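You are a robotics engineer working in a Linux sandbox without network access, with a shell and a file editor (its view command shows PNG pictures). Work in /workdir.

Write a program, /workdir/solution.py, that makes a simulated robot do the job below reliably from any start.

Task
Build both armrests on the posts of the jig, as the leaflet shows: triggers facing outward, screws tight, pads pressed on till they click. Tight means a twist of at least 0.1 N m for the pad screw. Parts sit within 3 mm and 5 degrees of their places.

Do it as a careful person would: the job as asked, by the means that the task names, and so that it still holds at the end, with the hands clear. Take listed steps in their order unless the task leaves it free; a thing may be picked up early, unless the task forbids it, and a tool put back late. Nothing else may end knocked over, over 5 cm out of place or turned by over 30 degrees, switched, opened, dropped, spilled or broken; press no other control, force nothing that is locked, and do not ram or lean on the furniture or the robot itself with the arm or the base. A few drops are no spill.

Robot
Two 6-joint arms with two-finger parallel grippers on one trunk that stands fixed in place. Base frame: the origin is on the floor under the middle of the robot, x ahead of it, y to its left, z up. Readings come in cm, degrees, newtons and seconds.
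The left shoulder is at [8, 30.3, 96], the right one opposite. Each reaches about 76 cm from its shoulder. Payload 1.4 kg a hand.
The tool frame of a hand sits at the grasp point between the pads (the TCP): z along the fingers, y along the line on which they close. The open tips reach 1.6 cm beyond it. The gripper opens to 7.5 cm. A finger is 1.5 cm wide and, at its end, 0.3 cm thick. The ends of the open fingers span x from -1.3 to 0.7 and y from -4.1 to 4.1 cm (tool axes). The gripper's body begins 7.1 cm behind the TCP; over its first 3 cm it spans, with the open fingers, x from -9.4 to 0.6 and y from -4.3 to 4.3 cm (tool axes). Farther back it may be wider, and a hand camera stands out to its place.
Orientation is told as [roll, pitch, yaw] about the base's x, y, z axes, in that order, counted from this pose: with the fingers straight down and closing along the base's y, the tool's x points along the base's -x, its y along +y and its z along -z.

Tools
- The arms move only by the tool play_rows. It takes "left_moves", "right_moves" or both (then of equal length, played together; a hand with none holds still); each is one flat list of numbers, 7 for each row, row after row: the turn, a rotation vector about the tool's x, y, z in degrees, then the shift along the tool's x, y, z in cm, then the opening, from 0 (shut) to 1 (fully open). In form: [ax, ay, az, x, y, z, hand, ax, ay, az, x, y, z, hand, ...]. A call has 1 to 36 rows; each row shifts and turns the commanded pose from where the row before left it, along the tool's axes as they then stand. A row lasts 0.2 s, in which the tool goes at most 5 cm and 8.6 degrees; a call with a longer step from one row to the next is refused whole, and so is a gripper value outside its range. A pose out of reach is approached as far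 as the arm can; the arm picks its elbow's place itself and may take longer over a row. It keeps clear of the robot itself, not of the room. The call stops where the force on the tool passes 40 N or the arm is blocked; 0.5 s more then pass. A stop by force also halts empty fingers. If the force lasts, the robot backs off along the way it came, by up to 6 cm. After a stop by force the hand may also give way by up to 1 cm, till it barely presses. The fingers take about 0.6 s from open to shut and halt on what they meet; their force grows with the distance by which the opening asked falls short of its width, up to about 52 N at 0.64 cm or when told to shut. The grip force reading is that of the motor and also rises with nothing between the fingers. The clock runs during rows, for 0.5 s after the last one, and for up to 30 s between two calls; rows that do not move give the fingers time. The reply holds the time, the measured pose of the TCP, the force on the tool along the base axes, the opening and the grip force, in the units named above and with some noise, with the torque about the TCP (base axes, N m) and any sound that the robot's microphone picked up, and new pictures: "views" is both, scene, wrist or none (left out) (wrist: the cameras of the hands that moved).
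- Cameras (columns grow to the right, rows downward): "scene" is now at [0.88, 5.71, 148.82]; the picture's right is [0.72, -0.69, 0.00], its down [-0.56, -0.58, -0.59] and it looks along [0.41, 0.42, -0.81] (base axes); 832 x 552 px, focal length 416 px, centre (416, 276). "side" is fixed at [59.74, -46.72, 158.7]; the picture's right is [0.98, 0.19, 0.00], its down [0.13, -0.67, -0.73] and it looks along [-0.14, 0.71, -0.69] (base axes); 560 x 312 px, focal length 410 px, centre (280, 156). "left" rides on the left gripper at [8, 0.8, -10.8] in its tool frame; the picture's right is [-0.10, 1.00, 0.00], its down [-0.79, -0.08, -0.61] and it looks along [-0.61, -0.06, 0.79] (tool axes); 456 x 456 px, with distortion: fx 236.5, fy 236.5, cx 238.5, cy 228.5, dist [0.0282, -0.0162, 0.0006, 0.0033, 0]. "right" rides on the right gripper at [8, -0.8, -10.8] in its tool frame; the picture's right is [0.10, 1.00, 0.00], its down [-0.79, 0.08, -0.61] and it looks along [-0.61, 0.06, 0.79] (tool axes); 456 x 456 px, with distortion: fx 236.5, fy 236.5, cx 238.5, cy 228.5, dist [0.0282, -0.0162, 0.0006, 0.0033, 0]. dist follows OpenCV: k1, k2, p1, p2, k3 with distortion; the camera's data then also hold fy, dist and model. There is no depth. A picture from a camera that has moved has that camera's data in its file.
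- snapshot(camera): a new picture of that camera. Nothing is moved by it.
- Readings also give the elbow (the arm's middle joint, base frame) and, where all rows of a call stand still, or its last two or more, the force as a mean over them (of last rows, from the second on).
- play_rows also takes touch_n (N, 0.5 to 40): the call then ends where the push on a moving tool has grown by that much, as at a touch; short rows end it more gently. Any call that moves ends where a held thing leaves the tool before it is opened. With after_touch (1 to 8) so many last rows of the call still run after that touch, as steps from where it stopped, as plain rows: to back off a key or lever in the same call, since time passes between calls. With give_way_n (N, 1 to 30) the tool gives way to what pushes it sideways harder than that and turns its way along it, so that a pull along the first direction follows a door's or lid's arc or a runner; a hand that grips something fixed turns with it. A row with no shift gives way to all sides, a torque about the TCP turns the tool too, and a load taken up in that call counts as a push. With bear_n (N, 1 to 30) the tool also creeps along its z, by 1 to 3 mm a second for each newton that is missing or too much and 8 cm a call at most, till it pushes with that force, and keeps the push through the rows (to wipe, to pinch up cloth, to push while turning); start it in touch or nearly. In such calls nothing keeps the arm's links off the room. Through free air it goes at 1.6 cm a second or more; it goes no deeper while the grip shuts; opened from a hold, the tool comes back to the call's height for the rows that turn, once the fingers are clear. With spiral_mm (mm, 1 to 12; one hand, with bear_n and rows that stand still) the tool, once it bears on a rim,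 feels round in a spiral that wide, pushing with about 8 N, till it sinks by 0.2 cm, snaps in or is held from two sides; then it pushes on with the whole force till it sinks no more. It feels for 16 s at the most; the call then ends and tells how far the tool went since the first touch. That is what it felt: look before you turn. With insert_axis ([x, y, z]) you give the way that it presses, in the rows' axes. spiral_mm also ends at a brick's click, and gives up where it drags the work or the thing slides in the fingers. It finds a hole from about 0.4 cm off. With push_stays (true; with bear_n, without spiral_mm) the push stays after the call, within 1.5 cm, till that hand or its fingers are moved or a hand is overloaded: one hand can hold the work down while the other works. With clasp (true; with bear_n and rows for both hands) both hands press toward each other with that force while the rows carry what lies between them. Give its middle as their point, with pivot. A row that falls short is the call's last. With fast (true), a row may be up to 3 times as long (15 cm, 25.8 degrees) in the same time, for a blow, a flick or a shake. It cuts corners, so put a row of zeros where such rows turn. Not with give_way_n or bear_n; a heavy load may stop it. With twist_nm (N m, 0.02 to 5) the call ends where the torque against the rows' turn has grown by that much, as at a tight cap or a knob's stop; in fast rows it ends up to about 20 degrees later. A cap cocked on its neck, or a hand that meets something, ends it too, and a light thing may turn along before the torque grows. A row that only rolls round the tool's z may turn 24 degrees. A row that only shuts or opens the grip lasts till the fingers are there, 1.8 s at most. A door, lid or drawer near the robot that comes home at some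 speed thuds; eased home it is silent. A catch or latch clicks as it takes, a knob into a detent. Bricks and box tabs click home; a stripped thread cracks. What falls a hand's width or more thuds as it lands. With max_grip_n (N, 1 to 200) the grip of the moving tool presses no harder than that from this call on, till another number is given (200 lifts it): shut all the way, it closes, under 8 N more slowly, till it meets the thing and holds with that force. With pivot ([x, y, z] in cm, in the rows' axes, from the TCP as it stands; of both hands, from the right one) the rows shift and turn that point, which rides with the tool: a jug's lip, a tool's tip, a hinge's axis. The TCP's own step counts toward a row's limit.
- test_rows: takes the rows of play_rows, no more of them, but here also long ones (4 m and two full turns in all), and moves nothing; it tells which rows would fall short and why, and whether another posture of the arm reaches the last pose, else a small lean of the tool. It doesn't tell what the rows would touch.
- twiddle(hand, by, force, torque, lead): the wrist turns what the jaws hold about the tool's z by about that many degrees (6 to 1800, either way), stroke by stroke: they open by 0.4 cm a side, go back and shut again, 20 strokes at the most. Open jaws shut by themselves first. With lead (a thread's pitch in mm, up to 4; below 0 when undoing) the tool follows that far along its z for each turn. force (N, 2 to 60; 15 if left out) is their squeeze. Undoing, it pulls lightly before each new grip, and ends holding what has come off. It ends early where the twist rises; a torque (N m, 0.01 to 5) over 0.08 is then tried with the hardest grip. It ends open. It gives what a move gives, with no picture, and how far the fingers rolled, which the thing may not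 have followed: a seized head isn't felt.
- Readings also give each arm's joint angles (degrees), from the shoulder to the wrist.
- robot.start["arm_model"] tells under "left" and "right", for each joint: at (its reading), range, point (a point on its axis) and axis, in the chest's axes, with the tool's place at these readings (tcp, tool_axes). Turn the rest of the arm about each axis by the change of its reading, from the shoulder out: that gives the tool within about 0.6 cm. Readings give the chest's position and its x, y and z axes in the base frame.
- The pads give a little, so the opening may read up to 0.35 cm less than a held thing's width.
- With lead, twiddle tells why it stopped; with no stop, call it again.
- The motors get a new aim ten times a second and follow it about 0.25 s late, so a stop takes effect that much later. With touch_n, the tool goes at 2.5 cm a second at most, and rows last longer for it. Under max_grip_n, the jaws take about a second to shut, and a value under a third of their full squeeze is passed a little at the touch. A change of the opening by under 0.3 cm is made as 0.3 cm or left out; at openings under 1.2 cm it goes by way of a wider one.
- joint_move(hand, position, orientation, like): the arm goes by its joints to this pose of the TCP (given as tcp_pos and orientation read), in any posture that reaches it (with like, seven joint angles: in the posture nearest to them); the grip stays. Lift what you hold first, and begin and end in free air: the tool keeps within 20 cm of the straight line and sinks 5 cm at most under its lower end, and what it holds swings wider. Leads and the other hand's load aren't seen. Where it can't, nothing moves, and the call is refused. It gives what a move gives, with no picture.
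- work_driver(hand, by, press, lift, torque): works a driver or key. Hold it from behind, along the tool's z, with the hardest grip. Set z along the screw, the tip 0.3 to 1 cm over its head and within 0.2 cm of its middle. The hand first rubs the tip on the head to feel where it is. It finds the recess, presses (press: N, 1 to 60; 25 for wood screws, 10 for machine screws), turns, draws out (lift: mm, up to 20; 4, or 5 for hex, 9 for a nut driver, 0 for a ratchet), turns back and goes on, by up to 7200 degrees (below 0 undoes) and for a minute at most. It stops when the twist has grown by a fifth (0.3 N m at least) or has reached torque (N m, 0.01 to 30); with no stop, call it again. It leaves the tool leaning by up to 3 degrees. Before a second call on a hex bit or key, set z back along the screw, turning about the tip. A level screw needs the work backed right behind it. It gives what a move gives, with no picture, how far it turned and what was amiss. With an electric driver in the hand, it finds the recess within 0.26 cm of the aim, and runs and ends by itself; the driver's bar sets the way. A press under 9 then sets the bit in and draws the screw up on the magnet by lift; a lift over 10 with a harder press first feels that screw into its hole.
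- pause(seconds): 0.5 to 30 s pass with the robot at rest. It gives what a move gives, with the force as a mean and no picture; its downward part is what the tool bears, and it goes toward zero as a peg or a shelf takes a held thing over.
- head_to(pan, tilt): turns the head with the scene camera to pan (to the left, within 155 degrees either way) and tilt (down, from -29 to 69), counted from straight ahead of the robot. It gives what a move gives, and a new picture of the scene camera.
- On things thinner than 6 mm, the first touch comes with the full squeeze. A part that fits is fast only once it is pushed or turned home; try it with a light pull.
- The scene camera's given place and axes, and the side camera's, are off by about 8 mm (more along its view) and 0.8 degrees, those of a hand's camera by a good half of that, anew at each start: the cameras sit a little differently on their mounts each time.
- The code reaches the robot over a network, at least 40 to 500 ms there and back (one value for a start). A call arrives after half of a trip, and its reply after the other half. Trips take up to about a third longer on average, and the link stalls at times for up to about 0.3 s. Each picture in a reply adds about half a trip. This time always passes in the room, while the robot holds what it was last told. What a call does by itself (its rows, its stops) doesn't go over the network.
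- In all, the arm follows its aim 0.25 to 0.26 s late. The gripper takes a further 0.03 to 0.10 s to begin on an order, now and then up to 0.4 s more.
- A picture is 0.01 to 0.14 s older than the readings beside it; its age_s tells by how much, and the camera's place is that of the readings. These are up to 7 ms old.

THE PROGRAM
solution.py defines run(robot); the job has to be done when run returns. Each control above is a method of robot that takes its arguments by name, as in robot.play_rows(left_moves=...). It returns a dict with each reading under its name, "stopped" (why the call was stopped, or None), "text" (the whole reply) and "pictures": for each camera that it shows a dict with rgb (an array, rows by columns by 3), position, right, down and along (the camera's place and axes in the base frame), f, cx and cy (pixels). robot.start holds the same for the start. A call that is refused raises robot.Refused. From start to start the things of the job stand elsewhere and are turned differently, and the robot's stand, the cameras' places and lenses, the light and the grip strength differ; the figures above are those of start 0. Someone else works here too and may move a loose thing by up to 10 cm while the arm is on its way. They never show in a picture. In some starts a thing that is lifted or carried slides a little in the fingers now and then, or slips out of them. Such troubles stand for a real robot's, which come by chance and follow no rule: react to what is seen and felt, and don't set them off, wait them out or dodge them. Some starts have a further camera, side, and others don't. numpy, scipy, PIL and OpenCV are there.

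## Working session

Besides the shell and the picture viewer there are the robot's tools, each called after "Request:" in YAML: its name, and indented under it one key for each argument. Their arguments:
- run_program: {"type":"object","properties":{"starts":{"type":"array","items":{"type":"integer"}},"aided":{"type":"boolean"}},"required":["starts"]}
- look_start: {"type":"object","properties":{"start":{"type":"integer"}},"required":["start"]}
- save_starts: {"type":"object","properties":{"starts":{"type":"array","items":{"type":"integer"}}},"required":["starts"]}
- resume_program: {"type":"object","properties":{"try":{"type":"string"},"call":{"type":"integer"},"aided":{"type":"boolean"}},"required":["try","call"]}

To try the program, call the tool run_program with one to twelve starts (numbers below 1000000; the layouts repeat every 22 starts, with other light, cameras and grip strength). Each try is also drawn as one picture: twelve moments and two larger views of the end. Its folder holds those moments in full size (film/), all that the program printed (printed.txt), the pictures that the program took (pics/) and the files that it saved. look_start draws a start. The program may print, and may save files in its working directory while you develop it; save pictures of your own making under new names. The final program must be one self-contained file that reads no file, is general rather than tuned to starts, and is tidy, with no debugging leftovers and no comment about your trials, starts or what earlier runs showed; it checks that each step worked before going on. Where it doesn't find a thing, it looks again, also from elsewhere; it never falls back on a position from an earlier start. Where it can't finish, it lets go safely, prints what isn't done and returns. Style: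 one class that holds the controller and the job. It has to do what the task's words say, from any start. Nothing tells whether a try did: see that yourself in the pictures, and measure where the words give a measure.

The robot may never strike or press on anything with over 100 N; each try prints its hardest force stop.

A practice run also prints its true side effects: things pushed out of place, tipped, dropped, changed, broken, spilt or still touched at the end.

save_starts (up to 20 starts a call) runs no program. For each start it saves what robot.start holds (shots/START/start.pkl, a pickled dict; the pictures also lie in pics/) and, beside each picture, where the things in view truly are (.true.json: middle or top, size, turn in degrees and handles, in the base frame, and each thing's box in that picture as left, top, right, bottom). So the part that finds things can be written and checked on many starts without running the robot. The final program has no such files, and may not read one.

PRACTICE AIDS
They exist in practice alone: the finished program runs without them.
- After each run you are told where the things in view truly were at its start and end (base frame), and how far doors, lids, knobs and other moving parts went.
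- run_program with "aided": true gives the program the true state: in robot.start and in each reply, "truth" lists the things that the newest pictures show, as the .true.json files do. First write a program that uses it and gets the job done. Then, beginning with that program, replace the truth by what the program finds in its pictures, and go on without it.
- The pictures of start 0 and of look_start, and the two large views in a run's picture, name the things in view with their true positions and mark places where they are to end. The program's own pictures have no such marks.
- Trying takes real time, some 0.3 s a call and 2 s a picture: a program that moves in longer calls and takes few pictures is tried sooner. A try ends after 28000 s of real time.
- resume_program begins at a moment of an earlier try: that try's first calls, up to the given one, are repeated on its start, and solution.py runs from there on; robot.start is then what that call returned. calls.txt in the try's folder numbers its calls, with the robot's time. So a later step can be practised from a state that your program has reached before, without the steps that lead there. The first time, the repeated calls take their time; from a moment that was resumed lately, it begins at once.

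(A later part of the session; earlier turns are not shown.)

```bash
cd /workdir; cat src/d_look.py
```

```text
    # ------------------------------------------------------------ looking

    def robot_bodies(self):
        """Both arms as they stand now; returns the hands by name, and all parts that can hide something."""
        hands, parts = {}, []
        for arm in self.arms.values():
            poses = link_poses(arm, self.joints(arm))
            hand = hands[arm.name] = body('palm', poses[3], sigma=HAND_DOUBT)
            parts += [hand, body('camera', np.eye(4), hand)] + finger_bodies(hand, arm.width)
            parts += [body(kind, pose) for kind, pose in zip(('upper arm', 'forearm', 'wrist'), poses)]
        return hands, parts

    def views(self, *arms):
        """What the cameras of these hands see now."""
        hands, parts = self.robot_bodies()
        found = []
        for arm in arms:
            picture = self.reply.get('pictures', {}).get(arm.name) or self.call('snapshot', camera=arm.name)['pictures'][arm.name]
            hand = hands[arm.name]
            view = make_view(picture, body('block', arm.mount, hand), [p for p in parts if p.kind != 'camera' or p.parent is not hand])
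            view.hand, view.hands, view.arm = hand, hands, arm
            found.append(view)
        return found

    def head_view(self, pan, tilt):
        picture = self.call('head_to', pan=float(pan), tilt=float(tilt))['pictures']['scene']
        return make_view(picture, body('block', picture_pose(picture)), self.robot_bodies()[1])

    def viewpoints(self, arm, target, near, far, gap=2.0, clear=True, count=3000):
        """Joint angles from which the hand's camera looks at a point, and the ways from the point to the camera."""
        random = self.random.uniform
        outward = np.degrees(np.arctan2(target[1] - 30 * arm.side, target[0] - 6))
        tools = (rot(Z, outward + random(-50, 50, count)) @ rot(Y, random(-85, 30, count)) @ rot(X, random(-45, 45, count))
                 @ FINGERS_DOWN @ rot(Z, random(-110, 110, count)))
        rays = unit(np.c_[random(-0.25, 0.25, count), random(-0.5, -0.3, count), np.ones(count)]) * random(near, far, (count, 1))
        cameras = tools @ arm.mount
        tools[:, :3, 3] = target - cameras[:, :3, 3] - (cameras[:, :3, :3] @ rays[..., None])[..., 0]
        q = inverse(arm, tools)
        q = q[(joint_room(q) > 2) & (q[:, 2] > 34) & (altitude(tools) > self.headroom())]
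        eyes = (forward(arm, q) @ arm.mount)[:, :3, 3]
        if clear:
            hands, parts = self.robot_bodies()
            partner = [(part, 0.2) for part in parts if hands[self.other(arm).name] in lineage(part)]
            free = ~hidden(eyes, target, partner + [(thing, -0.05) for thing in self.things if thing.kind not in SHINY])
            q, eyes = q[free], eyes[free]
        q, eyes = q[:450], eyes[:450]
        gaps = [self.clearance(arm, q[k:k + 150], max(arm.width, arm.opening)) for k in range(0, len(q), 150)]
        free = np.concatenate(gaps + [[]]) > gap
        return q[free], eyes[free] - target

    def go_and_look(self, arm, goal):
        self.travel(arm, goal, hold=3, views='wrist')
        if abs(arm.last_move.goal - self.joints(arm))[:3].max() > 1.2:
            # A late arm may still have been on its way when the picture was taken.
            self.call('pause', seconds=1)
        return self.views(arm)[0]

    def trust(self, arm, hand):
        """Till its next long move, reckon the arm's pose from where a fit has found its hand."""
        arm.base = world(hand) @ inv(hand.pose) @ arm.base

    def astir(self, arm):
        return abs(self.joints(arm) - PARKED).max() > 8

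    def park(self, *arms):
        """Swing arms out of the way; where one hems the other in, that one goes first."""
        arms = list(filter(self.astir, arms))
        if arms and self.apart(arms[0], self.joints(arms[0]), self.joints(self.other(arms[0]))) < 8 and not self.route(arms[0], PARKED, 20):
            arms = [self.other(arms[0]), arms[0]]
        for arm in arms:
            self.travel(arm, PARKED)

    # ------------------------------------------------------------ the bench

    def find_jig(self, view):
        """The jig in a picture, starting from its red clamp; None if it isn't there."""
        best, least = None, 0.6
        for spots in patches(view, (view.colour[..., 0] > 0.7) & (view.colour[..., 1] > -0.2), 40, TABLE + 2.5):
            centre = spots.mean(0)
            _, spread, axes = np.linalg.svd(spots - centre, full_matrices=False)
            length, width = spread[:2] * np.sqrt(12 / len(spots))
            if 5 < length < 12 and 1.5 < width < 4.5 and norm(centre[:2]) < 95:
                ahead = axes[0] * np.sign(axes[0] @ centre)
                jig = body('jig', flat(*centre[:2], np.degrees(np.arctan2(ahead[1], ahead[0]))), sigma=[2, 2, 2, 3, 3, 6])
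                seen, share = fit([(view, jig)], [jig], (10, 8, 6, 4, 3, 2, 2), 6)[0]
                if seen > 150 and share > least:
                    best, least = jig, share
        return best

    def set_up(self):
        """Find the jig and the driver, and note what stands round the working area."""
        self.things = [zone(np.eye(4), (10, 100, -100, 100, 0, TABLE + 10))]
        self.park(*self.arms.values())
        pan, tilt = self.robot.start['head pan, tilt']
        for turn in (0, 25, -25, 50, -50):
            view = self.head_view(pan + turn, tilt)
            jig = self.find_jig(view)
            if jig:
                break
        else:
            raise Trouble('the jig was not found')
        eye, seen = world(view.camera)[:3, 3], world(jig)
        centre = eye + (seen[:3, 3] - eye) * (TABLE - eye[2]) / (seen[2, 3] - eye[2])
        self.jig = body('jig', flat(*centre[:2], yaw_of(seen)))
        self.things += [self.jig, zone(self.jig.pose, *SURROUNDINGS)]
        self.find_leaflet(self.find_driver())
        self.calibrate()
        del self.things[0]
        grid = np.array(list(itertools.product(*(np.arange(*span, 2.0) for span in WORKING_AREA.T), [0.4])))
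        cells = apply(self.jig.pose, grid)
        self.cells = cells[(from_shoulder(cells) < 76) & (cells[:, 0] > 17)]
        self.posts = [Record(side=side, parts={}, plan={}, driven={}, tight=set()) for side in (1, -1)]
        for post, kind in itertools.product(self.posts, ('column', 'plate')):
            seat = self.seats(kind, post)[0]
            post.plan[kind] = body(kind, seat.host.pose @ seat.offset)

    def overview(self):
        """The head camera's view of the working area, set true by the jig."""
        self.park(*self.arms.values())
        x, y = self.jig.pose[:2, 3]
        view = self.head_view(np.degrees(np.arctan2(y, x)) + self.random.uniform(-6, 6), 55)
        view.camera.sigma = 0.8
        fit([(view, self.jig)], self.things, (8, 6, 4, 3, 2, 2), 8)
        accept(view.camera)
        view.camera.sigma = None
        return view

    def find_leaflet(self, view):
        """Keep the arms off the leaflet, which leans back from the line where its white meets the mat."""
        white = (abs(view.colour - [0.17, 0.14, 0.45]) < [0.08, 0.09, 0.4]).all(-1)
        spots = apply(inv(self.jig.pose), np.vstack(patches(view, white, 600, TABLE) + [np.zeros((0, 3))]))
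        spots, lines = spots[(abs(spots[:, :2] - [25, 18]) < [19, 30]).all(1)], [(50, 0, 13, 16, 16)]
        for yaw in range(-18, 19) if len(spots) else ():
            ahead, along, _ = (spots @ rot(Z, yaw)[:3, :3]).T
            foot = np.percentile(ahead, 0.5)
            lines.append(((ahead < foot + 1).sum(), yaw, foot, *np.percentile(along[ahead < foot + 2], [1, 99])))
        _, yaw, foot, right, left = max(lines)
        self.note('leaflet', np.array(max(lines)), left - right)
        ends = min(right, left - LEAFLET_WIDTH) - 1.5, max(left, right + LEAFLET_WIDTH) + 1.5
        self.things.append(zone(self.jig.pose @ rot(Z, yaw) @ shift(foot - 0.7) @ rot(Y, 18), (0, 20, *ends, -5, 30)))

    def find_driver(self):
        """Find the driver in its holder; returns the view that showed it."""
        for _ in range(3):
            view = self.overview()
            for spots in patches(view, (view.colour[..., 1] > 0.55) & (view.colour[..., 0] < 0), 150, TABLE + 17.5):
                if norm(spots.mean(0) - self.jig.pose[:3, 3]) < 45:
                    foot = body('block', flat(*spots.mean(0)[:2], yaw_of(self.jig.pose)), sigma=[2, 2, 0.05, 0.1, 0.1, 2])
                    pair = [body('driver', DRIVER_STOWED, foot), body('holder', np.eye(4), foot)]
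                    if fit([(view, item) for item in pair], pair, (8, 6, 4, 3, 2, 2), 5)[:, 1].min() > 0.6:
                        self.driver, self.holder = (body(item.kind, world(item)) for item in pair)
                        self.things += [self.driver, self.holder]
                        return view
        raise Trouble('the electric driver was not found')

    # ------------------------------------------------------------ calibration

    def calibrate(self):
        """Learn where the arms and their cameras truly are, from pictures of the jig and of the fingers."""
        records, guess = [], np.zeros(len(CALIBRATION_DOUBT))
        for arm in self.arms.values():
            self.park(self.other(arm))
            options, rays = self.viewpoints(arm, apply(self.jig.pose, [-3, 0, 3]), 22, 40, 3)
            rays, novelty, taken, fingers = unit(rays), 0, 0, []
            for opening in (7.5, 6, 4.5, 3.2) * 4:
                k = np.argmax((novelty if taken else rays[:, 2]) - 0.0015 * norm(options - self.joints(arm)))
                change = np.minimum(norm(rays - rays[k]), 0.6) + 0.003 * np.minimum(norm(options - options[k]), 100)
                novelty = np.minimum(novelty, change) if taken else change
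                arm.opening = opening
                view = self.go_and_look(arm, inverse(arm, forward(Record(side=arm.side, base=arm.base), options[k])))
                if len(fingers) < 4:
                    fingers.append((view, arm.width))
                    self.place_camera(arm, fingers)
                jig = self.sight_jig(view)
                if jig:
                    records.append(Record(arm=arm, read=arm.read, slack=arm.slack / arm.backlash.clip(1e-6), seen=inv(world(view.camera)) @ world(jig),
                                          weight=np.linalg.cholesky(np.linalg.inv(jig.covariance + np.diag(VIEW_NOISE) ** 2)).T))
                    guess = self.solve_calibration(records, guess)
                    taken += 1
                else:
                    rays[k, 2] = -9
                if taken == 10:
                    break
            if taken < 5:
                raise Trouble('the %s camera could not be calibrated' % arm.name)

    def place_camera(self, arm, pictures):
        """Find where a hand's camera sits from pictures of its fingers, given as (view, opening)."""
        results = []
        for x, y in sorted(itertools.product((0, -0.6, 0.6), repeat=2), key=norm):
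            camera = body('block', arm.given_mount @ shift(x, y), sigma=[0.4, 0.4, 0.7, 0.3, 0.3, 0.3])
            views = [Record(**{**vars(view), 'camera': camera, 'robot_parts': finger_bodies(None, width)}) for view, width in pictures]
            share = fit([(view, finger) for view in views for finger in view.robot_parts[:2]], [], (6, 4, 3, 2, 2), 6)[:, 1].mean()
            results.append((share, world(camera)))
            if share > 0.9:
                break
        arm.given_mount = max(results, key=first)[1]
        self.note('camera', len(results), max(results, key=first)[0], arm.given_mount[:3, 3])

    def sight_jig(self, view):
        """The jig as a hand's camera sees it, though the camera's pose be some degrees off; None if it can't be made out."""
        clamp, nudge = apply(self.jig.pose, [0, 0, 2.3]), np.zeros(3)
        red = patches(view, (view.colour[..., 0] > 0.7) & (view.colour[..., 1] > -0.2), 150, clamp[2])
        red = [spots for spots in red if norm(spots.mean(0) - clamp) < 7]
        if red:
            nudge = np.vstack(red).mean(0) - clamp
        for offset, turn, slide in ((0, 0, 8), (1, 0, 10), (1, 4, 10), (1, -4, 10), (1, 0, 20), (1, 8, 14), (1, -8, 14)):
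            jig = body('jig', shift(*offset * nudge) @ self.jig.pose @ rot(Z, turn), sigma=[2, 2, 2, 4, 4, 4])
            seen, share = fit([(view, jig)], [jig], (10, 8, 6, 4, 3, 2, 2), slide)[0]
            if seen > 150 and share > 0.72:
                return jig
        return None

    def solve_calibration(self, records, guess):
        """Fit joint offsets, shoulders and camera mounts so that all sightings put the jig in one place."""
        def models(x):
            away = self.jig.pose @ inv(self.jig.pose @ flat(*x[:3], 0))
            for arm, p in zip(self.arms.values(), x[3:].reshape(2, -1)):
                yield arm, Record(side=arm.side, offset=p[:6], base=away @ arm.nominal.base @ from_step(SHOULDER_SAG + p[6:12]),
                                  mount=arm.given_mount @ from_step(p[12:18]), backlash=BACKLASH + [p[18], 0, 0, 0, 0, 0])

        def misses(x):
            found = [x / CALIBRATION_DOUBT]
            for arm, model in models(x):
                own = [(r.read + model.offset + r.slack * model.backlash, r.seen, r.weight) for r in records if r.arm is arm]
                if own:
                    q, seen, weights = map(np.array, zip(*own))
                    found.append((weights @ to_step(inv(self.jig.pose) @ forward(model, q) @ model.mount @ seen)[..., None]).ravel())
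            return np.concatenate(found)

        best = least_squares(misses, guess, loss='soft_l1', f_scale=2, x_scale=CALIBRATION_DOUBT, max_nfev=15).x
        for arm, model in models(best):
            vars(arm).update(vars(model), usual_base=model.base, backlash=abs(model.backlash))
        return best

    # ------------------------------------------------------------ loose parts

    def loose(self, kind):
        return [thing for thing in self.things if thing.kind == kind and thing.loose]

    def forget(self, thing):
        self.things = [other for other in self.things if other is not thing]
        if thing.sure:
            self.last_seen, self.counted = thing.pose[:3, 3], False
            self.mislaid.add(thing.kind)

    def candidates(self, view, kind, known, centre, reach):
        """The parts of a kind that a view shows round a place: for each its score, its pose and whether it is beyond doubt."""
        eye, found = world(view.camera)[:3, 3], []
        fixtures = self.obstacles([thing for thing in self.things if thing.kind != 'block'])
        for rests in [RESTS[kind]] + [[rest] for rest in FALLEN.get(kind, []) if kind in self.mislaid]:
            fallen = rests is not RESTS[kind]
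            for score, pose in detect(view, kind, known, centre, reach, 4 + 4 * (kind in SHINY), rests):
                place = apply(inv(self.jig.pose), pose[:3, 3])[:2]
                barred = pose[0, 3] < 17.5 and abs(pose[1, 3]) < 45 or box_gap(np.r_[pose[:2, 3], TABLE + 0.2, 0][None], *fixtures) < -0.5
                plain, share = bool(kind not in SHINY or norm(pose[:3, 3] - eye) < 32), 0
                good = score > (0.25 if plain or kind == 'spring' else 0.15) and not barred and (place == place.clip(*WORKING_AREA)).all()
                if good and plain:
                    pose, share = recognise(view, kind, pose, known)
                    least = (0.45, 1.03) if fallen and kind in SHINY else (0.68, 1.12) if fallen else (0.55, 1.12)
                    good = share > least[0] and score + share > least[1]
                if good:
                    sure = plain and score > 0.5 * (kind in ('plate', 'pad', 'trigger'))
                    found.append(Record(merit=score + share - 0.05 * fallen, score=score, kind=kind, pose=pose, sure=sure))
        found.sort(key=lambda part: -part.merit)
        return [part for k, part in enumerate(found) if not any(same_place(part, better) for better in found[:k])]

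    def take_stock(self, view, centre, reach):
        """Bring the list of loose parts up to date with what a view shows round a place; notes which of them it shows for sure."""
        view.hand.sigma, view.shown = None, []
        eye = world(view.camera)[:3, 3]
        earlier = [thing for thing in self.things if thing.loose and norm(thing.pose[:2, 3] - centre[:2]) < reach]
        known = [thing for thing in self.things if thing not in earlier]
        for kind in LOOKS:
            for part in self.candidates(view, kind, known, centre, reach):
                distance = norm(part.pose[:3, 3] - eye)
                twin = min((t for t in earlier if t.kind == kind), key=lambda t: norm(top_of(t) - top_of(part)), default=None)
                if twin is None or not same_place(twin, part, 1.8):
                    twin = body(kind, part.pose)
                    twin.loose, twin.distance = True, np.inf
                    self.things.append(twin)
                else:
                    earlier.remove(twin)
                if distance < max(twin.distance, PARTS[kind].distance + 6):
                    twin.pose, twin.distance, twin.score = part.pose, distance, part.score
                twin.sure |= part.sure
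                known.append(twin)
                view.shown += [twin] * part.sure
        for thing in earlier:
            middle = apply(thing.pose, [PARTS[thing.kind].middle])
            if in_view(view, middle, known)[0] and norm(middle[0] - eye) < (max(thing.distance + 10, 32) if thing.kind in SHINY else 150):
                if not thing.sure or likeness(view.colour[silhouettes(view, [thing], 0) > 0], thing.kind).mean() < 0.2:
                    self.forget(thing)
        for plate, small in itertools.product(self.loose('plate'), self.loose('screw') + self.loose('spring')):
            if plate.sure and (abs(apply(inv(plate.pose), top_of(small))[:2]) < FOOTPRINTS['plate'][:2]).all():
                self.forget(small)
        view.shown, view.hand.sigma = [thing for thing in view.shown if thing in self.things], HAND_DOUBT
        self.note('stock', centre[:2], [(t.kind[:3], *t.pose[:2, 3].round().astype(int).tolist(), round(t.score, 2)) for t in known if t.loose and (t in view.shown or reach > 20)])

    def survey(self):
        """Take stock of the whole working area with the head camera."""
        view = self.overview()
        view.hand = Record()
        self.take_stock(view, apply(self.jig.pose, [-5, 0, 0]), 60)
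        self.unseen = np.where(in_view(view, self.cells, self.things), 0.1, 1.0) + (norm((self.cells - self.last_seen)[:, :2]) < 13)

    def examine(self, place, distance):
        """Look down on a place from close by, and take stock there; returns the view, if there is a way to one."""
        self.unseen[norm(self.cells - place) < 10] *= 0.5
        distance = max(distance, self.headroom() + 14)
        for extra in (0, 7, 15):
            options = []
            for arm in self.arms.values():
                if not arm.held:
                    q, rays = self.viewpoints(arm, place, distance - 3 + extra, distance + 3 + extra)
                    merits = np.minimum(unit(rays)[:, 2], 0.93) + 0.1 * np.sign(place[1]) * arm.side - 0.0007 * norm(q - self.joints(arm))
                    for spot in disc(*place, 1.2)[::4]:
                        covered = hidden(place + rays, spot, [(thing, 0) for thing in self.things if not thing.loose])
                        merits -= 0.12 * covered * (not covered.all())
                    for spot, ray in self.vain_looks:
                        merits -= 0.3 * (norm(spot - place) < 4) * np.maximum(1 - 2 * norm(unit(rays) - ray), 0)
                    options += [(merit + self.random.uniform(0, 0.05), arm, goal) for merit, goal in zip(merits, q)]
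            if options and (max(options, key=first)[0] > 0.5 or extra == 15):
                _, arm, goal = max(options, key=first)
                self.park(self.other(arm))
                arm.opening = FULL_OPENING
                view = self.go_and_look(arm, goal)
                self.take_stock(view, place, 13)
                near = (norm(self.cells - place) < 12) & (norm(self.cells - world(view.camera)[:3, 3]) < 31)
                self.unseen[near & in_view(view, self.cells, self.things)] *= 0.05
                return view
        return None

    def look_at(self, thing):
        """See a loose thing anew from close by; returns the view and the thing, which is None if it is not there."""
        place = top_of(thing)
        for _ in range(1 + (thing.sure or thing.score > 0.4)):
            view = self.examine(place, PARTS[thing.kind].distance)
            seen = [other for other in view.shown if other.kind == thing.kind] if view else []
            if seen:
                break
            self.vain_looks += [(place, unit(world(view.camera)[:3, 3] - place))] if view else []
        if thing not in seen:
            self.forget(thing)
        return view, min(seen, key=lambda other: norm(other.pose[:3, 3] - place), default=None)

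    def locate(self, kind, count, sweep=True):
        """Look about till so many loose parts of a kind are known for sure; returns whether they are."""
        while sum(thing.sure for thing in self.loose(kind)) < count:
            guesses = [thing for thing in self.loose(kind) if not thing.sure]
            free = box_gap(np.c_[self.cells, np.zeros(len(self.cells))][:, None], *self.obstacles()) > 0.2
            hopes = (norm(self.cells[:, None] - self.cells) < 9) @ (self.unseen * free)
            if guesses:
                self.look_at(max(guesses, key=lambda thing: thing.score))
            elif sweep and hopes.max() > 1.2:
                self.examine(self.cells[(hopes * free).argmax()], 20)
            else:
                return False
        return True
```

```bash
cd /workdir; cat src/e_plan.py; sed -n 1,241p src/b1_shapes.py
```

```text
    # ------------------------------------------------------------ choosing grasps

    def grasp_costs(self, arm, thing, tools, openings, rise):
        """The cost of each tool pose at a thing, to be reached from rise above; infinite where it is impossible."""
        low, high = inverse(arm, tools), inverse(arm, shift(z=rise) @ tools)
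        room = np.minimum(joint_room(low), joint_room(high))
        costs = np.full(room.shape, np.inf)
        gaps = partial(self.clearance, arm, ignore=[thing], table=False, load=False, partner=False, sweep=rise)
        for opening in np.unique(openings):
            chosen = np.argwhere((room > 0) & (np.asarray(openings) == opening))
            for k in range(0, len(chosen), 150):
                at = tuple(chosen[k:k + 150].T)
                gap = gaps(low[at], opening)
                bare, tight = gap.copy(), abs(gap + 0.18) <= 0.3
                if tight.any():
                    bare[tight] = gaps(low[at][tight], opening, spare=0.6)
                tips = apply(tools[at], FINGER[:, :3])[..., 2].min(-1) - TABLE
                tilt = np.degrees(np.arccos(-tools[at][:, 2, 2]))
                cost = (0.08 * np.maximum(12 - room[at], 0) + 1.5 * np.maximum(0.9 - gap, 0) + 8 * np.maximum(0.12 - gap, 0)
                        + 0.04 * np.maximum(62 - high[at][:, 2], 0) + 0.02 * np.maximum(tilt - 25, 0) + 0.003 * abs(low[at][:, 5]))
                costs[at] = np.where((bare > 0.12) & (tips > 0.03), cost, np.inf)
        return costs

    def pick_costs(self, thing, grasps):
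        """The cost of taking a thing from where it lies, for each arm (rows) and grasp (columns)."""
        tools = thing.pose @ np.array([grasp.approach for grasp in grasps])
        level = np.where(abs(tools[:, 2, 1]) < 0.2, [grasp.cost for grasp in grasps], np.inf)
        return np.array([level + self.grasp_costs(arm, thing, tools, [grasp.opening for grasp in grasps], 3.5) for arm in self.arms.values()])

    def put_costs(self, arm, thing, poses, grasps, rise, release=False):
        """The cost of holding a thing at each pose (rows) with each grasp (columns)."""
        tools = shift(z=[release * grasp.release for grasp in grasps]) @ (np.array(poses)[:, None] @ [grasp.pose for grasp in grasps])
        return self.grasp_costs(arm, thing, tools, [grasp.width + 0.9 for grasp in grasps], rise)

    def best_pose(self, arm, poses, rise):
        """The index of the pose to which the arm best brings what it holds."""
        costs = self.put_costs(arm, arm.held, poses, [grasp(inv(arm.grip), arm.width)], rise)[:, 0]
        if not np.isfinite(costs.min()):
            raise Trouble('the %s cannot be brought to a place' % arm.held.kind)
        return costs.argmin()

    def staging_poses(self, thing, rest=None):
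        """Poses on free parts of the table where a thing can be put down to be gripped anew."""
        rest = RESTS[thing.kind][0][0] if rest is None else rest
        yaws = np.arange(0, 360, 15 if thing.kind == 'screw' else 30)
        spheres, boxes = box_beads(BOXES[thing.kind]), self.obstacles([thing])
        spots = []
        for x, y in itertools.product(np.arange(-32, -4, 4), np.arange(-28, 29, 4)):
            spot = apply(self.jig.pose, [x, y, 0])
            poses = flat(spot[0], spot[1], yaws) @ rest
            gaps = box_gap(place_beads(poses, spheres), *boxes)
            if spot[0] > 26 and (x < -16 or abs(y) > 20) and gaps.max() > 2.5:
                spots.append((min(gaps.mean(), 6), spot, poses[gaps > 2.5]))
        chosen = []
        for _, spot, poses in sorted(spots, key=first, reverse=True):
            if all(norm(spot - taken) > 7 for taken, _ in chosen):
                chosen.append((spot, poses))
        if not chosen:
            raise Trouble('there is no room to put a %s down' % thing.kind)
        return np.concatenate([poses for _, poses in chosen])

    def choose_move(self, thing, seats, direct=True):
        """The first carry of the cheapest way to one of the seats, or for a fallen part onto its feet.

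        Returns the arm, the grasp, and the seat or a pose on the table; None if no grasp serves."""
        grasps, arms, rest = GRASPS[thing.kind], list(self.arms.values()), None
        targets, rise = [seat.host.pose @ seat.offset for seat in seats], PARTS[thing.kind].entry + 1.5
        if has_fallen(thing):
            grasps = [grasp for grasp in TURNING_GRASPS[thing.kind] if abs(thing.pose[2] @ grasp.pose[:, 1]) < 0.2]
            targets, rise = [pose for rest in righted(thing) for pose in self.staging_poses(thing, rest)], 3.5
            rest, seats, direct = shift(*-top_of(thing)[:2], -TABLE) @ thing.pose, [], True
        pairs = list(itertools.product(arms, grasps))

        def table(poses, *rise):
            return np.hstack([self.put_costs(arm, thing, poses, grasps, *rise) for arm in arms])

        picks, puts = self.pick_costs(thing, grasps).ravel(), 2 * table(targets, rise, True)
        picks += self.random.uniform(0, min(0.6 * self.setbacks, 2), len(picks))
        options = picks + puts + (0 if direct else np.inf)
        if not options.min() < puts.min() + 3:
            stages = self.staging_poses(thing, rest)
            staged = table(stages, 3.5)
            again = staged + [grasp.cost for _, grasp in pairs]
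            onward = (again + puts.min(0)).min(1)
            onward = np.minimum(onward, 3 + (again + (staged + onward[:, None]).min(0)).min(1))
            if picks.min() > 1.2 and not has_fallen(thing):
                rough = list(twisted_grasps(thing))
                costs = self.pick_costs(thing, rough)
                best = [np.unravel_index(k, costs.shape) for k in np.argsort(costs.ravel())[:12]]
                pairs += [(arms[a], rough[g]) for a, g in best]
                picks = np.r_[picks, [costs[at] + 0.5 for at in best]]
                staged = np.hstack([staged] + [self.put_costs(arms[a], thing, stages, [rough[g]], 3.5) for a, g in best])
                options = np.pad(options, ((0, 0), (0, len(best))), constant_values=np.inf)
            options = np.vstack([options, picks + staged + onward[:, None] + 3])
            targets += list(stages)
        if not np.isfinite(options.min()):
            return None
        row, column = np.unravel_index(options.argmin(), options.shape)
        return Record(arm=pairs[column][0], grasp=pairs[column][1], target=targets[row],
                      seat=seats[row] if row < len(seats) else None, cost=options.min())

    def ease_of_pick(self, thing):
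        """The cost of the best grasp that gets a part off the table."""
        return self.pick_costs(thing, TURNING_GRASPS[thing.kind] if has_fallen(thing) else list(twisted_grasps(thing))).min()

    def choose_stroke(self, thing):
        """How to rake a part that no grasp gets at into the open: the arm, the first tool pose, the way, and where the part should end."""
        pose, boxes, spheres, options = thing.pose, self.obstacles([thing]), box_beads(BOXES[thing.kind]), []
        for spot, way, poses in strokes(thing):
            if from_shoulder(np.array([spot, spot + way])).max() < 75 and box_gap(np.r_[spot, 0][None], *boxes) > 0.3:
                gaps = box_gap(place_beads(poses, spheres), *boxes)
                if gaps.min() > min(gaps[0], 0.5) - 0.1:
                    remote = from_shoulder(apply(poses[-1], spheres[:, :3])).min()
                    options.append((self.random.uniform(0, 8) + max(remote, 58), remote, spot, way, poses[-1]))
        ranked, found = [], []
        for _, remote, spot, way, thing.pose in sorted(options, key=first)[:150]:
            cost = min(self.ease_of_pick(thing), 7 + 0.5 * max(remote - 60, 0))
            ranked.append((cost + 0.15 * norm(way) + self.random.uniform(0, 0.3 * thing.tries), spot, way, thing.pose))
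        thing.pose = pose
        for cost, spot, way, outcome in sorted(ranked, key=first):
            if len(found) < 12:
                for arm in self.arms.values():
                    gap, tool = self.poke(arm, thing, spot, way)
                    if gap > 0.03:
                        found.append((cost - 5 * gap, arm, tool, way, outcome))
        if not found:
            raise Trouble('no hand gets at the %s' % thing.kind)
        return min(found, key=first)[1:]

    def poke(self, arm, thing, spot, way):
        """The pose in which the shut fingertips come down on a spot and go along a way with the most room; returns the room too."""
        outward = np.degrees(np.arctan2(spot[1] - 30 * arm.side, spot[0] - 6))
        lowest, highest = np.array([[outward - 70, 0, -130, -0.35], [outward + 70, 80, 130, 0.35]])
        guesses = self.random.uniform(lowest, highest, (6000, 4))
        for spread in (0.06, 0.04, 0.03, 0.02, 0.01, 0.01):
            heading, tilt, roll, aside = guesses.T
            tools = rot(Z, heading) @ rot(Y, -tilt) @ FINGERS_DOWN @ rot(Z, roll) @ shift(*np.negative(FINGER_ENDS))
            spots = spot + np.outer(aside, np.cross(unit(way), [0, 0, 1]))
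            spots[:, 2] -= apply(tools, list(itertools.product((0.65, -0.45), (0.3, -0.3), [1.55])))[..., 2].min(-1)
            tools = shift(*spots.T) @ tools
            q = inverse(arm, shift(*np.array([[0, 0, 3], [0, 0, 0], way / 2, way, way + [0, 0, 3]]).T) @ tools[:, None])
            room = joint_room(q).min(1)
            chosen = np.nonzero(room > 0)[0][:300]
            if not len(chosen):
                return 0, None
            gaps = partial(self.clearance, arm, opening=0, partner=False, spare=0.4)
            gap = np.min([gaps(q[chosen, k], ignore=[thing] * (k > 1)) for k in range(5)], 0)
            merits = np.minimum(gap, 0.4) + 0.01 * np.minimum(room[chosen], 10) - 0.002 * tilt[chosen] - 0.1 * abs(aside[chosen])
            best = guesses[chosen[np.argsort(-merits)[:10]]]
            guesses = np.vstack([best, *self.random.normal(best, spread * (highest - lowest), (15, *best.shape))]).clip(lowest, highest)
        return min(gap[merits.argmax()], 0.4), tools[chosen[merits.argmax()]]

# ---------------------------------------------------------------- what the arms must keep clear of

# Boxes (x0, x1, y0, y1, z0, z1) in the frame of each kind of thing.
BOXES = {
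    'jig': [(-6, 6, -12.5, 12.5, 0, 1.5), (-4, 4, -1.2, 1.2, 0, 2.7), (-2.2, 2.2, -7.9, 7.9, 0, 2),
            (-1.8, 1.8, 6.1, 7.9, 0, 9.5), (-1.8, 1.8, -7.9, -6.1, 0, 9.5), (-14, -11, -8, 8, 0, 1.55)],
    'column': [(-1.6, 1.6, -2.5, 2.5, 0, 6), (-1.9, 1.9, -4.8, 4.8, 6, 8.4)],
    'trigger': [(-2.45, 2.45, -1.2, 1.2, 0, 1.55)],
    'spring': [(-0.55, 0.55, -0.55, 0.55, 0, 1.9)],
    'plate': [(-2, 2, -7, 7, 0, 0.2), (-2, -1.75, -7, 7, 0, 1.1), (1.75, 2, -7, 7, 0, 1.1)],
    'screw': [(-0.5, 0.5, -0.5, 0.5, 0, 0.4), (-0.27, 0.27, -0.27, 0.27, -1.4, 0)],
    'pad': [(-2.8, 2.8, -10, 10, 0, 2.8)],
    'driver': [(-2.1, 2.1, -2.1, 2.1, 11.4, 22), (-3, 1.4, -1.4, 1.4, 8.6, 11.4), (-0.3, 0.3, -0.3, 0.3, 0, 8.6)],
    'holder': [(-3.3, 3.7, -13.7, 5.2, 0, 7.1), (-1.7, 1.7, -10.2, -6.8, 7.1, 19.8)],
    'block': [(-1, 1, -1, 1, -1, 1)],
}


# In the frame of the jig: where parts may lie; the wall, the next bench, and the strip and the slats of the next job.
WORKING_AREA = np.array([[-48, -50], [22, 56]])
SURROUNDINGS = [(27, 40, -100, 100, 0, 60), (-60, 40, 58, 100, 0, 24), (-14, 11, -47.4, -44.6, 0, 0.9), (-14.5, 14.5, -100, -49, 0, 2.9)]
STEPS = ['column', 'trigger', 'spring', 'plate', 'screw', 'pad']
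FINGERTIPS, FINGER_ENDS = [0.1, 0, 1.1], [0.1, 0, 1.5]
PAD_HEIGHT, LEAFLET_WIDTH = 2.72, 42
SEARCH = [(0, 0)] * 4 + [(r * np.cos(a), r * np.sin(a)) for r, a in zip(0.04 * np.sqrt(np.arange(3, 13)), 2.4 * np.arange(10))]
# How far a part may have swung (degrees) and slid down (cm) in the fingers, the likeliest first.
SLIPS = sorted(itertools.product(range(-36, 37, 12), (0, 0.7, 1.4, 2.1)), key=lambda slip: abs(slip[0]) + 8 * slip[1])[:22]
# Long parts turn when they are pushed: half their width and length, the radius of their corners, and heights at which to push.
FOOTPRINTS = {'pad': (2.8, 10, 2.2, (1.0, 2.0)), 'plate': (2, 7, 0.3, (0.4,))}
STROKE_LENGTHS = (4, 7, 10, 13)
DRIVER_STOWED = shift(z=0.6)


def box_beads(boxes, spacing=1.2):
    points = []
    for box in np.reshape(boxes, (-1, 3, 2)):
        axes = [np.linspace(a, b, int(2 + (b - a) / spacing)) for a, b in box]
        grid = np.array(list(itertools.product(*axes)))
        points.append(grid[((grid == box[:, 0]) | (grid == box[:, 1])).sum(1) >= 2])
    points = np.vstack(points)
    return np.c_[points, np.zeros(len(points))]


def top_of(thing):
    """A point just over the middle of a part."""
    return np.r_[apply(thing.pose, PARTS[thing.kind].middle)[:2], place_beads(thing.pose, box_beads(BOXES[thing.kind]))[:, 2].max() + 0.1]


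class Trouble(Exception):
    """A step did not work."""


SCREW_LYING = shift(z=0.48) @ rot(Y, 78)

# The ways in which a part can lie on the table, the usual one first, and the turn after which it looks the same.
RESTS = {
    'column': [(np.eye(4), 180)],
    'trigger': [(np.eye(4), 180)],
    'spring': [(np.eye(4), 1)],
    'plate': [(np.eye(4), 180)],
    'screw': [(shift(x=0.4) @ SCREW_LYING, 360), (shift(z=0.44) @ rot(Y, 180), 1)],
    'pad': [(np.eye(4), 180)],
}

# The ways in which a part can lie once it has fallen over.
FALLEN = {
    'column': [(shift(-4.5, 0, 1.5) @ rot(Y, 86.3), 360), (shift(0, 4.6, 2.22) @ rot(X, 68.2), 360), (shift(z=8.4) @ rot(Y, 180), 180)],
    'spring': [(shift(-0.9, 0, 0.59) @ rot(Y, 90), 180)],
}


def has_fallen(thing):
    return thing.kind in FALLEN and thing.pose[2, 2] < 0.7


def righted(thing):
    """The poses over a spot in which to let go of a fallen part, so that it is a step nearer to standing."""
    if thing.kind == 'spring':
        return [shift(z=0.15) @ rot(Y, lean) for lean in (-14, 14)]
    return [FALLEN['column'][0][0] if thing.pose[2, 2] < -0.5 else np.eye(4)]


def facts(count, middle, marks, entry, mouth=None, stand=0, aim=0.05, turn=1.2, rubs=(), play=0.3,
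          weight=0, squeeze=30, distance=19, steep=0.3):
    """What is known of a kind of part.

    marks: the points that must come to their places, the leading one first
    entry, mouth, stand: heights over its seat at which it can first touch, meets its hole, and comes to rest
    aim, turn: how truly it has to be held there (cm, degrees)
    rubs: the radii within which it is rubbed about if it misses its hole
    play: how far beside its place it may be seen once it is let go
    weight, squeeze: in newtons
    distance: from how far a hand's camera sees it best
    steep: the sine of the angle from above at which its seat should be watched"""
    mouth = mouth or entry
    return Record(**locals())


PARTS = {
    'column': facts(2, [0, 0, 5], [[0, 0, 0], [0, 0, 3]], 6.0, aim=0.07, weight=0.8, squeeze=200, distance=25),
    'trigger': facts(2, [0, 0, 0.7], [[-1.35, 0, 0], [-2.4, 0, 0], [0.5, 0, 0]], 1.62, aim=0.045, turn=0.8),
    'spring': facts(2, [0, 0, 0.9], [[0, 0, 0], [0, 0, 0.5]], 1.03, turn=5, rubs=(0.25, 0.35), squeeze=20),
    'plate': facts(2, [0, 0, 0.3], [[0, 0, 0.2], [0, 3.6, 0.2], [0, -3.6, 0.2]], 0.77, turn=0.5, weight=0.6, squeeze=40, distance=22),
    'screw': facts(4, [0, 0, -0.4], [[0, 0, -1.4], [0, 0, -0.8]], 1.4, 1.17, 0.68, turn=5, rubs=(0.33, 0.4, 0.5), play=0.5, distance=18, steep=0.65),
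    'pad': facts(2, [0, 0, 1.3], [[0, 0, 0], [0, 7, 0], [0, -7, 0]], 1.1, aim=0.04, turn=0.3, play=0.55, weight=1.0, squeeze=40, distance=28),
    'driver': facts(1, [0, 0, 15], [[0, 0, 0], [0, 0, 4]], 6.5, 6.1, aim=0.1, turn=3, weight=4.0, squeeze=200, distance=26),
    'bit': facts(0, [0, 0, 15], [[0, 0, 0], [0, 0, 4]], 0.93, stand=0.62, aim=0.06, turn=5, steep=0.5),
    'holder': facts(0, [0, 0, 7], [[0, 0, 7]], 0),
}

# Height of each part's seat over the foot of the column (of a column: over the table), and the turns in which it fits there.
SEATS = {'column': (3.5, [0]), 'trigger': (6.85, [0]), 'spring': (7.35, range(0, 360, 30)), 'plate': (8.4, [0, 180]),
         'screw': (8.6, range(0, 360, 10)), 'bit': (8.79, range(0, 360, 10)), 'pad': (0, [0, 180])}


def holes(post):
    """The places of the far and the near screw along the top of a post's column."""
    return -3.6 * post.side, 3.6 * post.side


def grasp(pose, width, cost=0.0, release=0.0, twists=(), approach=None):
    """A tool pose in the frame of a part.

    width: what the fingers meet
    release: how far over its seat they let go of the part
    twists: turns about the upright, in degrees, with which the fingers may also close; the part then turns into line
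    approach: the tool's pose at the pick, if the part is to be let go in another"""
    approach, opening, squeeze = pose if approach is None else approach, width + 0.9, None
    return Record(**locals())


def screw_grasp(heading, tilt):
    head = apply(SCREW_LYING, [0, 0, 0.16])[0]
    return inv(SCREW_LYING) @ pinch(head + 0.1 * np.cos(np.radians(heading)) * np.sin(np.radians(tilt)), 0, 0.06, heading, tilt)


TILTS, STEEP_TILTS, ACROSS, ALL_ROUND = np.arange(-32, 51, 4.0), np.arange(-30, 66, 5.0), (90, -90), range(-180, 180, 15)

# Grasps with which a part can be put into its seat.
GRASPS = {
    'column': [grasp(pinch(0, y, 6.3, h, t), 3.8, 0.2 * (y * h > 0)) for y in (-2, 2) for h in ACROSS for t in TILTS],
    'trigger': [grasp(pinch(0, 0, 0.6, h, t), 4.9, release=1.15) for h in ACROSS for t in TILTS],
    'spring': [grasp(pinch(0, 0, 1.1, h, t), 1.2, release=0.4) for h in ALL_ROUND[::2] for t in TILTS[::2]],
    'plate': [grasp(pinch(0, y, 0.2, h, t), 4.0, 0.3 * abs(y)) for y in (-2, 0, 2) for h in ACROSS for t in TILTS],
    'screw': [grasp(screw_grasp(h, t), 0.95, release=0.78) for h in (0, 180) for t in np.arange(-48, 43, 3.0)],
    'pad': [grasp(pinch(0, y, 0.8, h, t), 5.4, 0.3 * abs(y)) for y in (-3, 0, 3) for h in ACROSS for t in TILTS],
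    'driver': [grasp(pinch(0, 0, 11.7, 0, t), 4.2) for t in np.arange(56, 89, 2.0)],
}

# Grasps that only bring a part from an awkward place or pose to a better one on the table.
ROUGH_GRASPS = {
    'column': [grasp(pinch(0, y, 6.3, h, t), 3.8, 0.1 * abs(y), twists=(0, -15, 15, -30, 30, -40, 40))
               for y in (-3.3, -2, 2, 3.3) for h in ACROSS for t in STEEP_TILTS],
    'trigger': [grasp(pinch(x, 0, 0.3, h, t), width, twists=(0, -15, 15, -30, 30))
                for x, h, width in ((-1.35, 0, 2.4), (-1.35, 180, 2.4), (0, 90, 4.9), (0, -90, 4.9)) for t in STEEP_TILTS],
    'spring': [grasp(pinch(0, 0, 0.7, 0, t), 1.2, twists=ALL_ROUND) for t in STEEP_TILTS],
    'plate': [grasp(pinch(0, y, 0.15, h, t), 4.0, 0.08 * abs(y), twists=(0, -15, 15, -25, 25, -35, 35))
              for y in (-6, -3, 0, 3, 6) for h in ACROSS for t in STEEP_TILTS],
    'screw': [grasp(inv(RESTS['screw'][0][0]) @ pinch(0.25, 0, 0.06, 0, t), 0.95, twists=ALL_ROUND) for t in STEEP_TILTS]
             + [grasp(inv(RESTS['screw'][0][0]) @ pinch(0, 0, 0.6, 0, t - 62), 0.5, twists=ALL_ROUND,
                      approach=inv(RESTS['screw'][1][0]) @ pinch(0, 0, 0.95, 0, t)) for t in (38, 46, 54)],
    'pad': [grasp(pinch(0, y, 0.5, h, t), 5.4, 0.08 * abs(y), twists=(0, -12, 12, -22, 22))
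            for y in (-7, -5, -2.5, 0, 2.5, 5, 7) for h in ACROSS for t in STEEP_TILTS],
}


def side_grasps(heights, depth, width, tilts):
    """Grasps that reach so deep beyond a part's upright axis."""
    return [grasp(shift(z=z) @ rot(Z, h) @ rot(Y, -t) @ FINGERS_DOWN @ shift(-0.1, 0, depth - 1.5), width)
            for z in heights for h in (0, 180) for t in tilts]


# Grasps for turning a fallen part back onto its feet.
TURNING_GRASPS = {
    'column': side_grasps([2], 0.4, 4.78, range(-260, -39, 5)) + side_grasps([3], 0.4, 4.78, range(-56, -43, 3)) + ROUGH_GRASPS['column'],
    'spring': side_grasps([0.9, 1.2], 0.05, 1.2, range(-180, 180, 4)),
}


def twisted_grasps(thing):
    """The rough grasps of a thing as it lies, each with all its twists."""
    for rough in ROUGH_GRASPS[thing.kind]:
        tool = thing.pose @ rough.approach
        tips = apply(tool, FINGERTIPS)
        if abs(tool[2, 1]) < 0.1 and tool[2, 2] < -0.3:
            for twist in rough.twists:
                angle, option = np.radians(abs(twist)), Record(**vars(rough))
                option.approach = inv(thing.pose) @ shift(*tips) @ rot(Z, twist) @ shift(*-tips) @ tool
                if thing.kind in SHINY:
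                    span, cost = rough.width + 0.9 * (thing.kind == 'screw') * np.sin(angle), 0.3 * np.sin(angle)
                else:
                    span, cost = min(rough.width / np.cos(angle) + 1.6 * np.tan(angle), FULL_OPENING - 0.9), 1.4 * angle
                if thing.kind == 'screw' and thing.pose[2, 2] > 0 and np.sin(angle) > 0.75:
                    # Pinched from end to end, a screw would shoot away: the fingers take the rim of its head.
                    option.pose = option.approach = inv(thing.pose) @ shift(z=0.44) @ thing.pose @ option.approach
                    option.squeeze, cost = 10, 0.7
                option.opening, option.cost = round(span + 0.9, 1), rough.cost + cost
                yield option


def shoved(kind, starts, ways):
    """The poses, counted from where it lies, that a long part goes through as a fingertip slides from each start along its way (x + iy)."""
    width, length, radius, _ = FOOTPRINTS[kind]
    spread = (width ** 2 + length ** 2) / 3.8
    place, turn, poses = np.zeros(len(starts), complex), np.zeros(len(starts)), []
    for share in np.linspace(0, 1, 40):
        tip, way = (starts + share * ways - place) * np.exp(-1j * turn), ways * np.exp(-1j * turn)
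        inward = tip.real.clip(radius - width, width - radius) + 1j * tip.imag.clip(radius - length, length - radius) - tip
        normal = np.exp(1j * np.angle(inward))
        sticking = way - 1j * tip * (tip.conj() * way).imag / (spread + abs(tip) ** 2)
        force = normal * np.exp(1j * np.angle(sticking / normal).clip(-0.38, 0.38))
        spin = (tip.conj() * force).imag / spread
        rate = np.maximum(radius + 0.4 - abs(inward), 0) / ((force + 1j * spin * tip) / normal).real
        place, turn = place + rate * force * np.exp(1j * turn), turn + rate * spin
        poses.append(flat(place.real, place.imag, np.degrees(turn), 0))
    return np.swapaxes(poses[::3], 0, 1)


def strokes(thing):
    """Strokes of a fingertip over the table that move a part: for each its first spot, its way, and the poses that the part goes through."""
    if thing.kind in FOOTPRINTS:
        width, length, _, heights = FOOTPRINTS[thing.kind]
        rim = [(side * (width + 1) + 1j * y, -side) for side in (1, -1) for y in np.linspace(1.5 - length, length - 1.5, 7)]
        rim += [(x + 1j * end * (length + 1), -1j * end) for end in (1, -1) for x in (1.2 - width, 0, width - 1.2)]
        starts, ways = np.transpose([(start, inward * np.exp(1j * angle) * span)
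                                     for (start, inward), angle, span in itertools.product(rim, np.linspace(-1, 1, 7), STROKE_LENGTHS)])
        for (start, way, poses), height in itertools.product(zip(starts, ways, shoved(thing.kind, starts, ways)), heights):
            yield apply(thing.pose, [start.real, start.imag, height]), thing.pose[:3, :2] @ [way.real, way.imag], thing.pose @ poses
    else:
        middle, points = top_of(thing), apply(thing.pose, box_beads(BOXES[thing.kind])[:, :3])
        for heading, span in itertools.product(ALL_ROUND, STROKE_LENGTHS):
            along = rot(Z, heading)[:3, 0]
            back = ((middle - points[points[:, 2] < TABLE + 1.5]) @ along).max() + 0.9
            poses = shift(*np.outer(along, np.linspace(0, span, 14))) @ thing.pose
            yield np.r_[(middle - back * along)[:2], TABLE + 0.4], (span + 0.5) * along, poses


def from_shoulder(points):
    """How far points lie from the nearer shoulder, seen from above."""
    return np.hypot(points[..., 0] - 6, abs(points[..., 1]) - 30)
```

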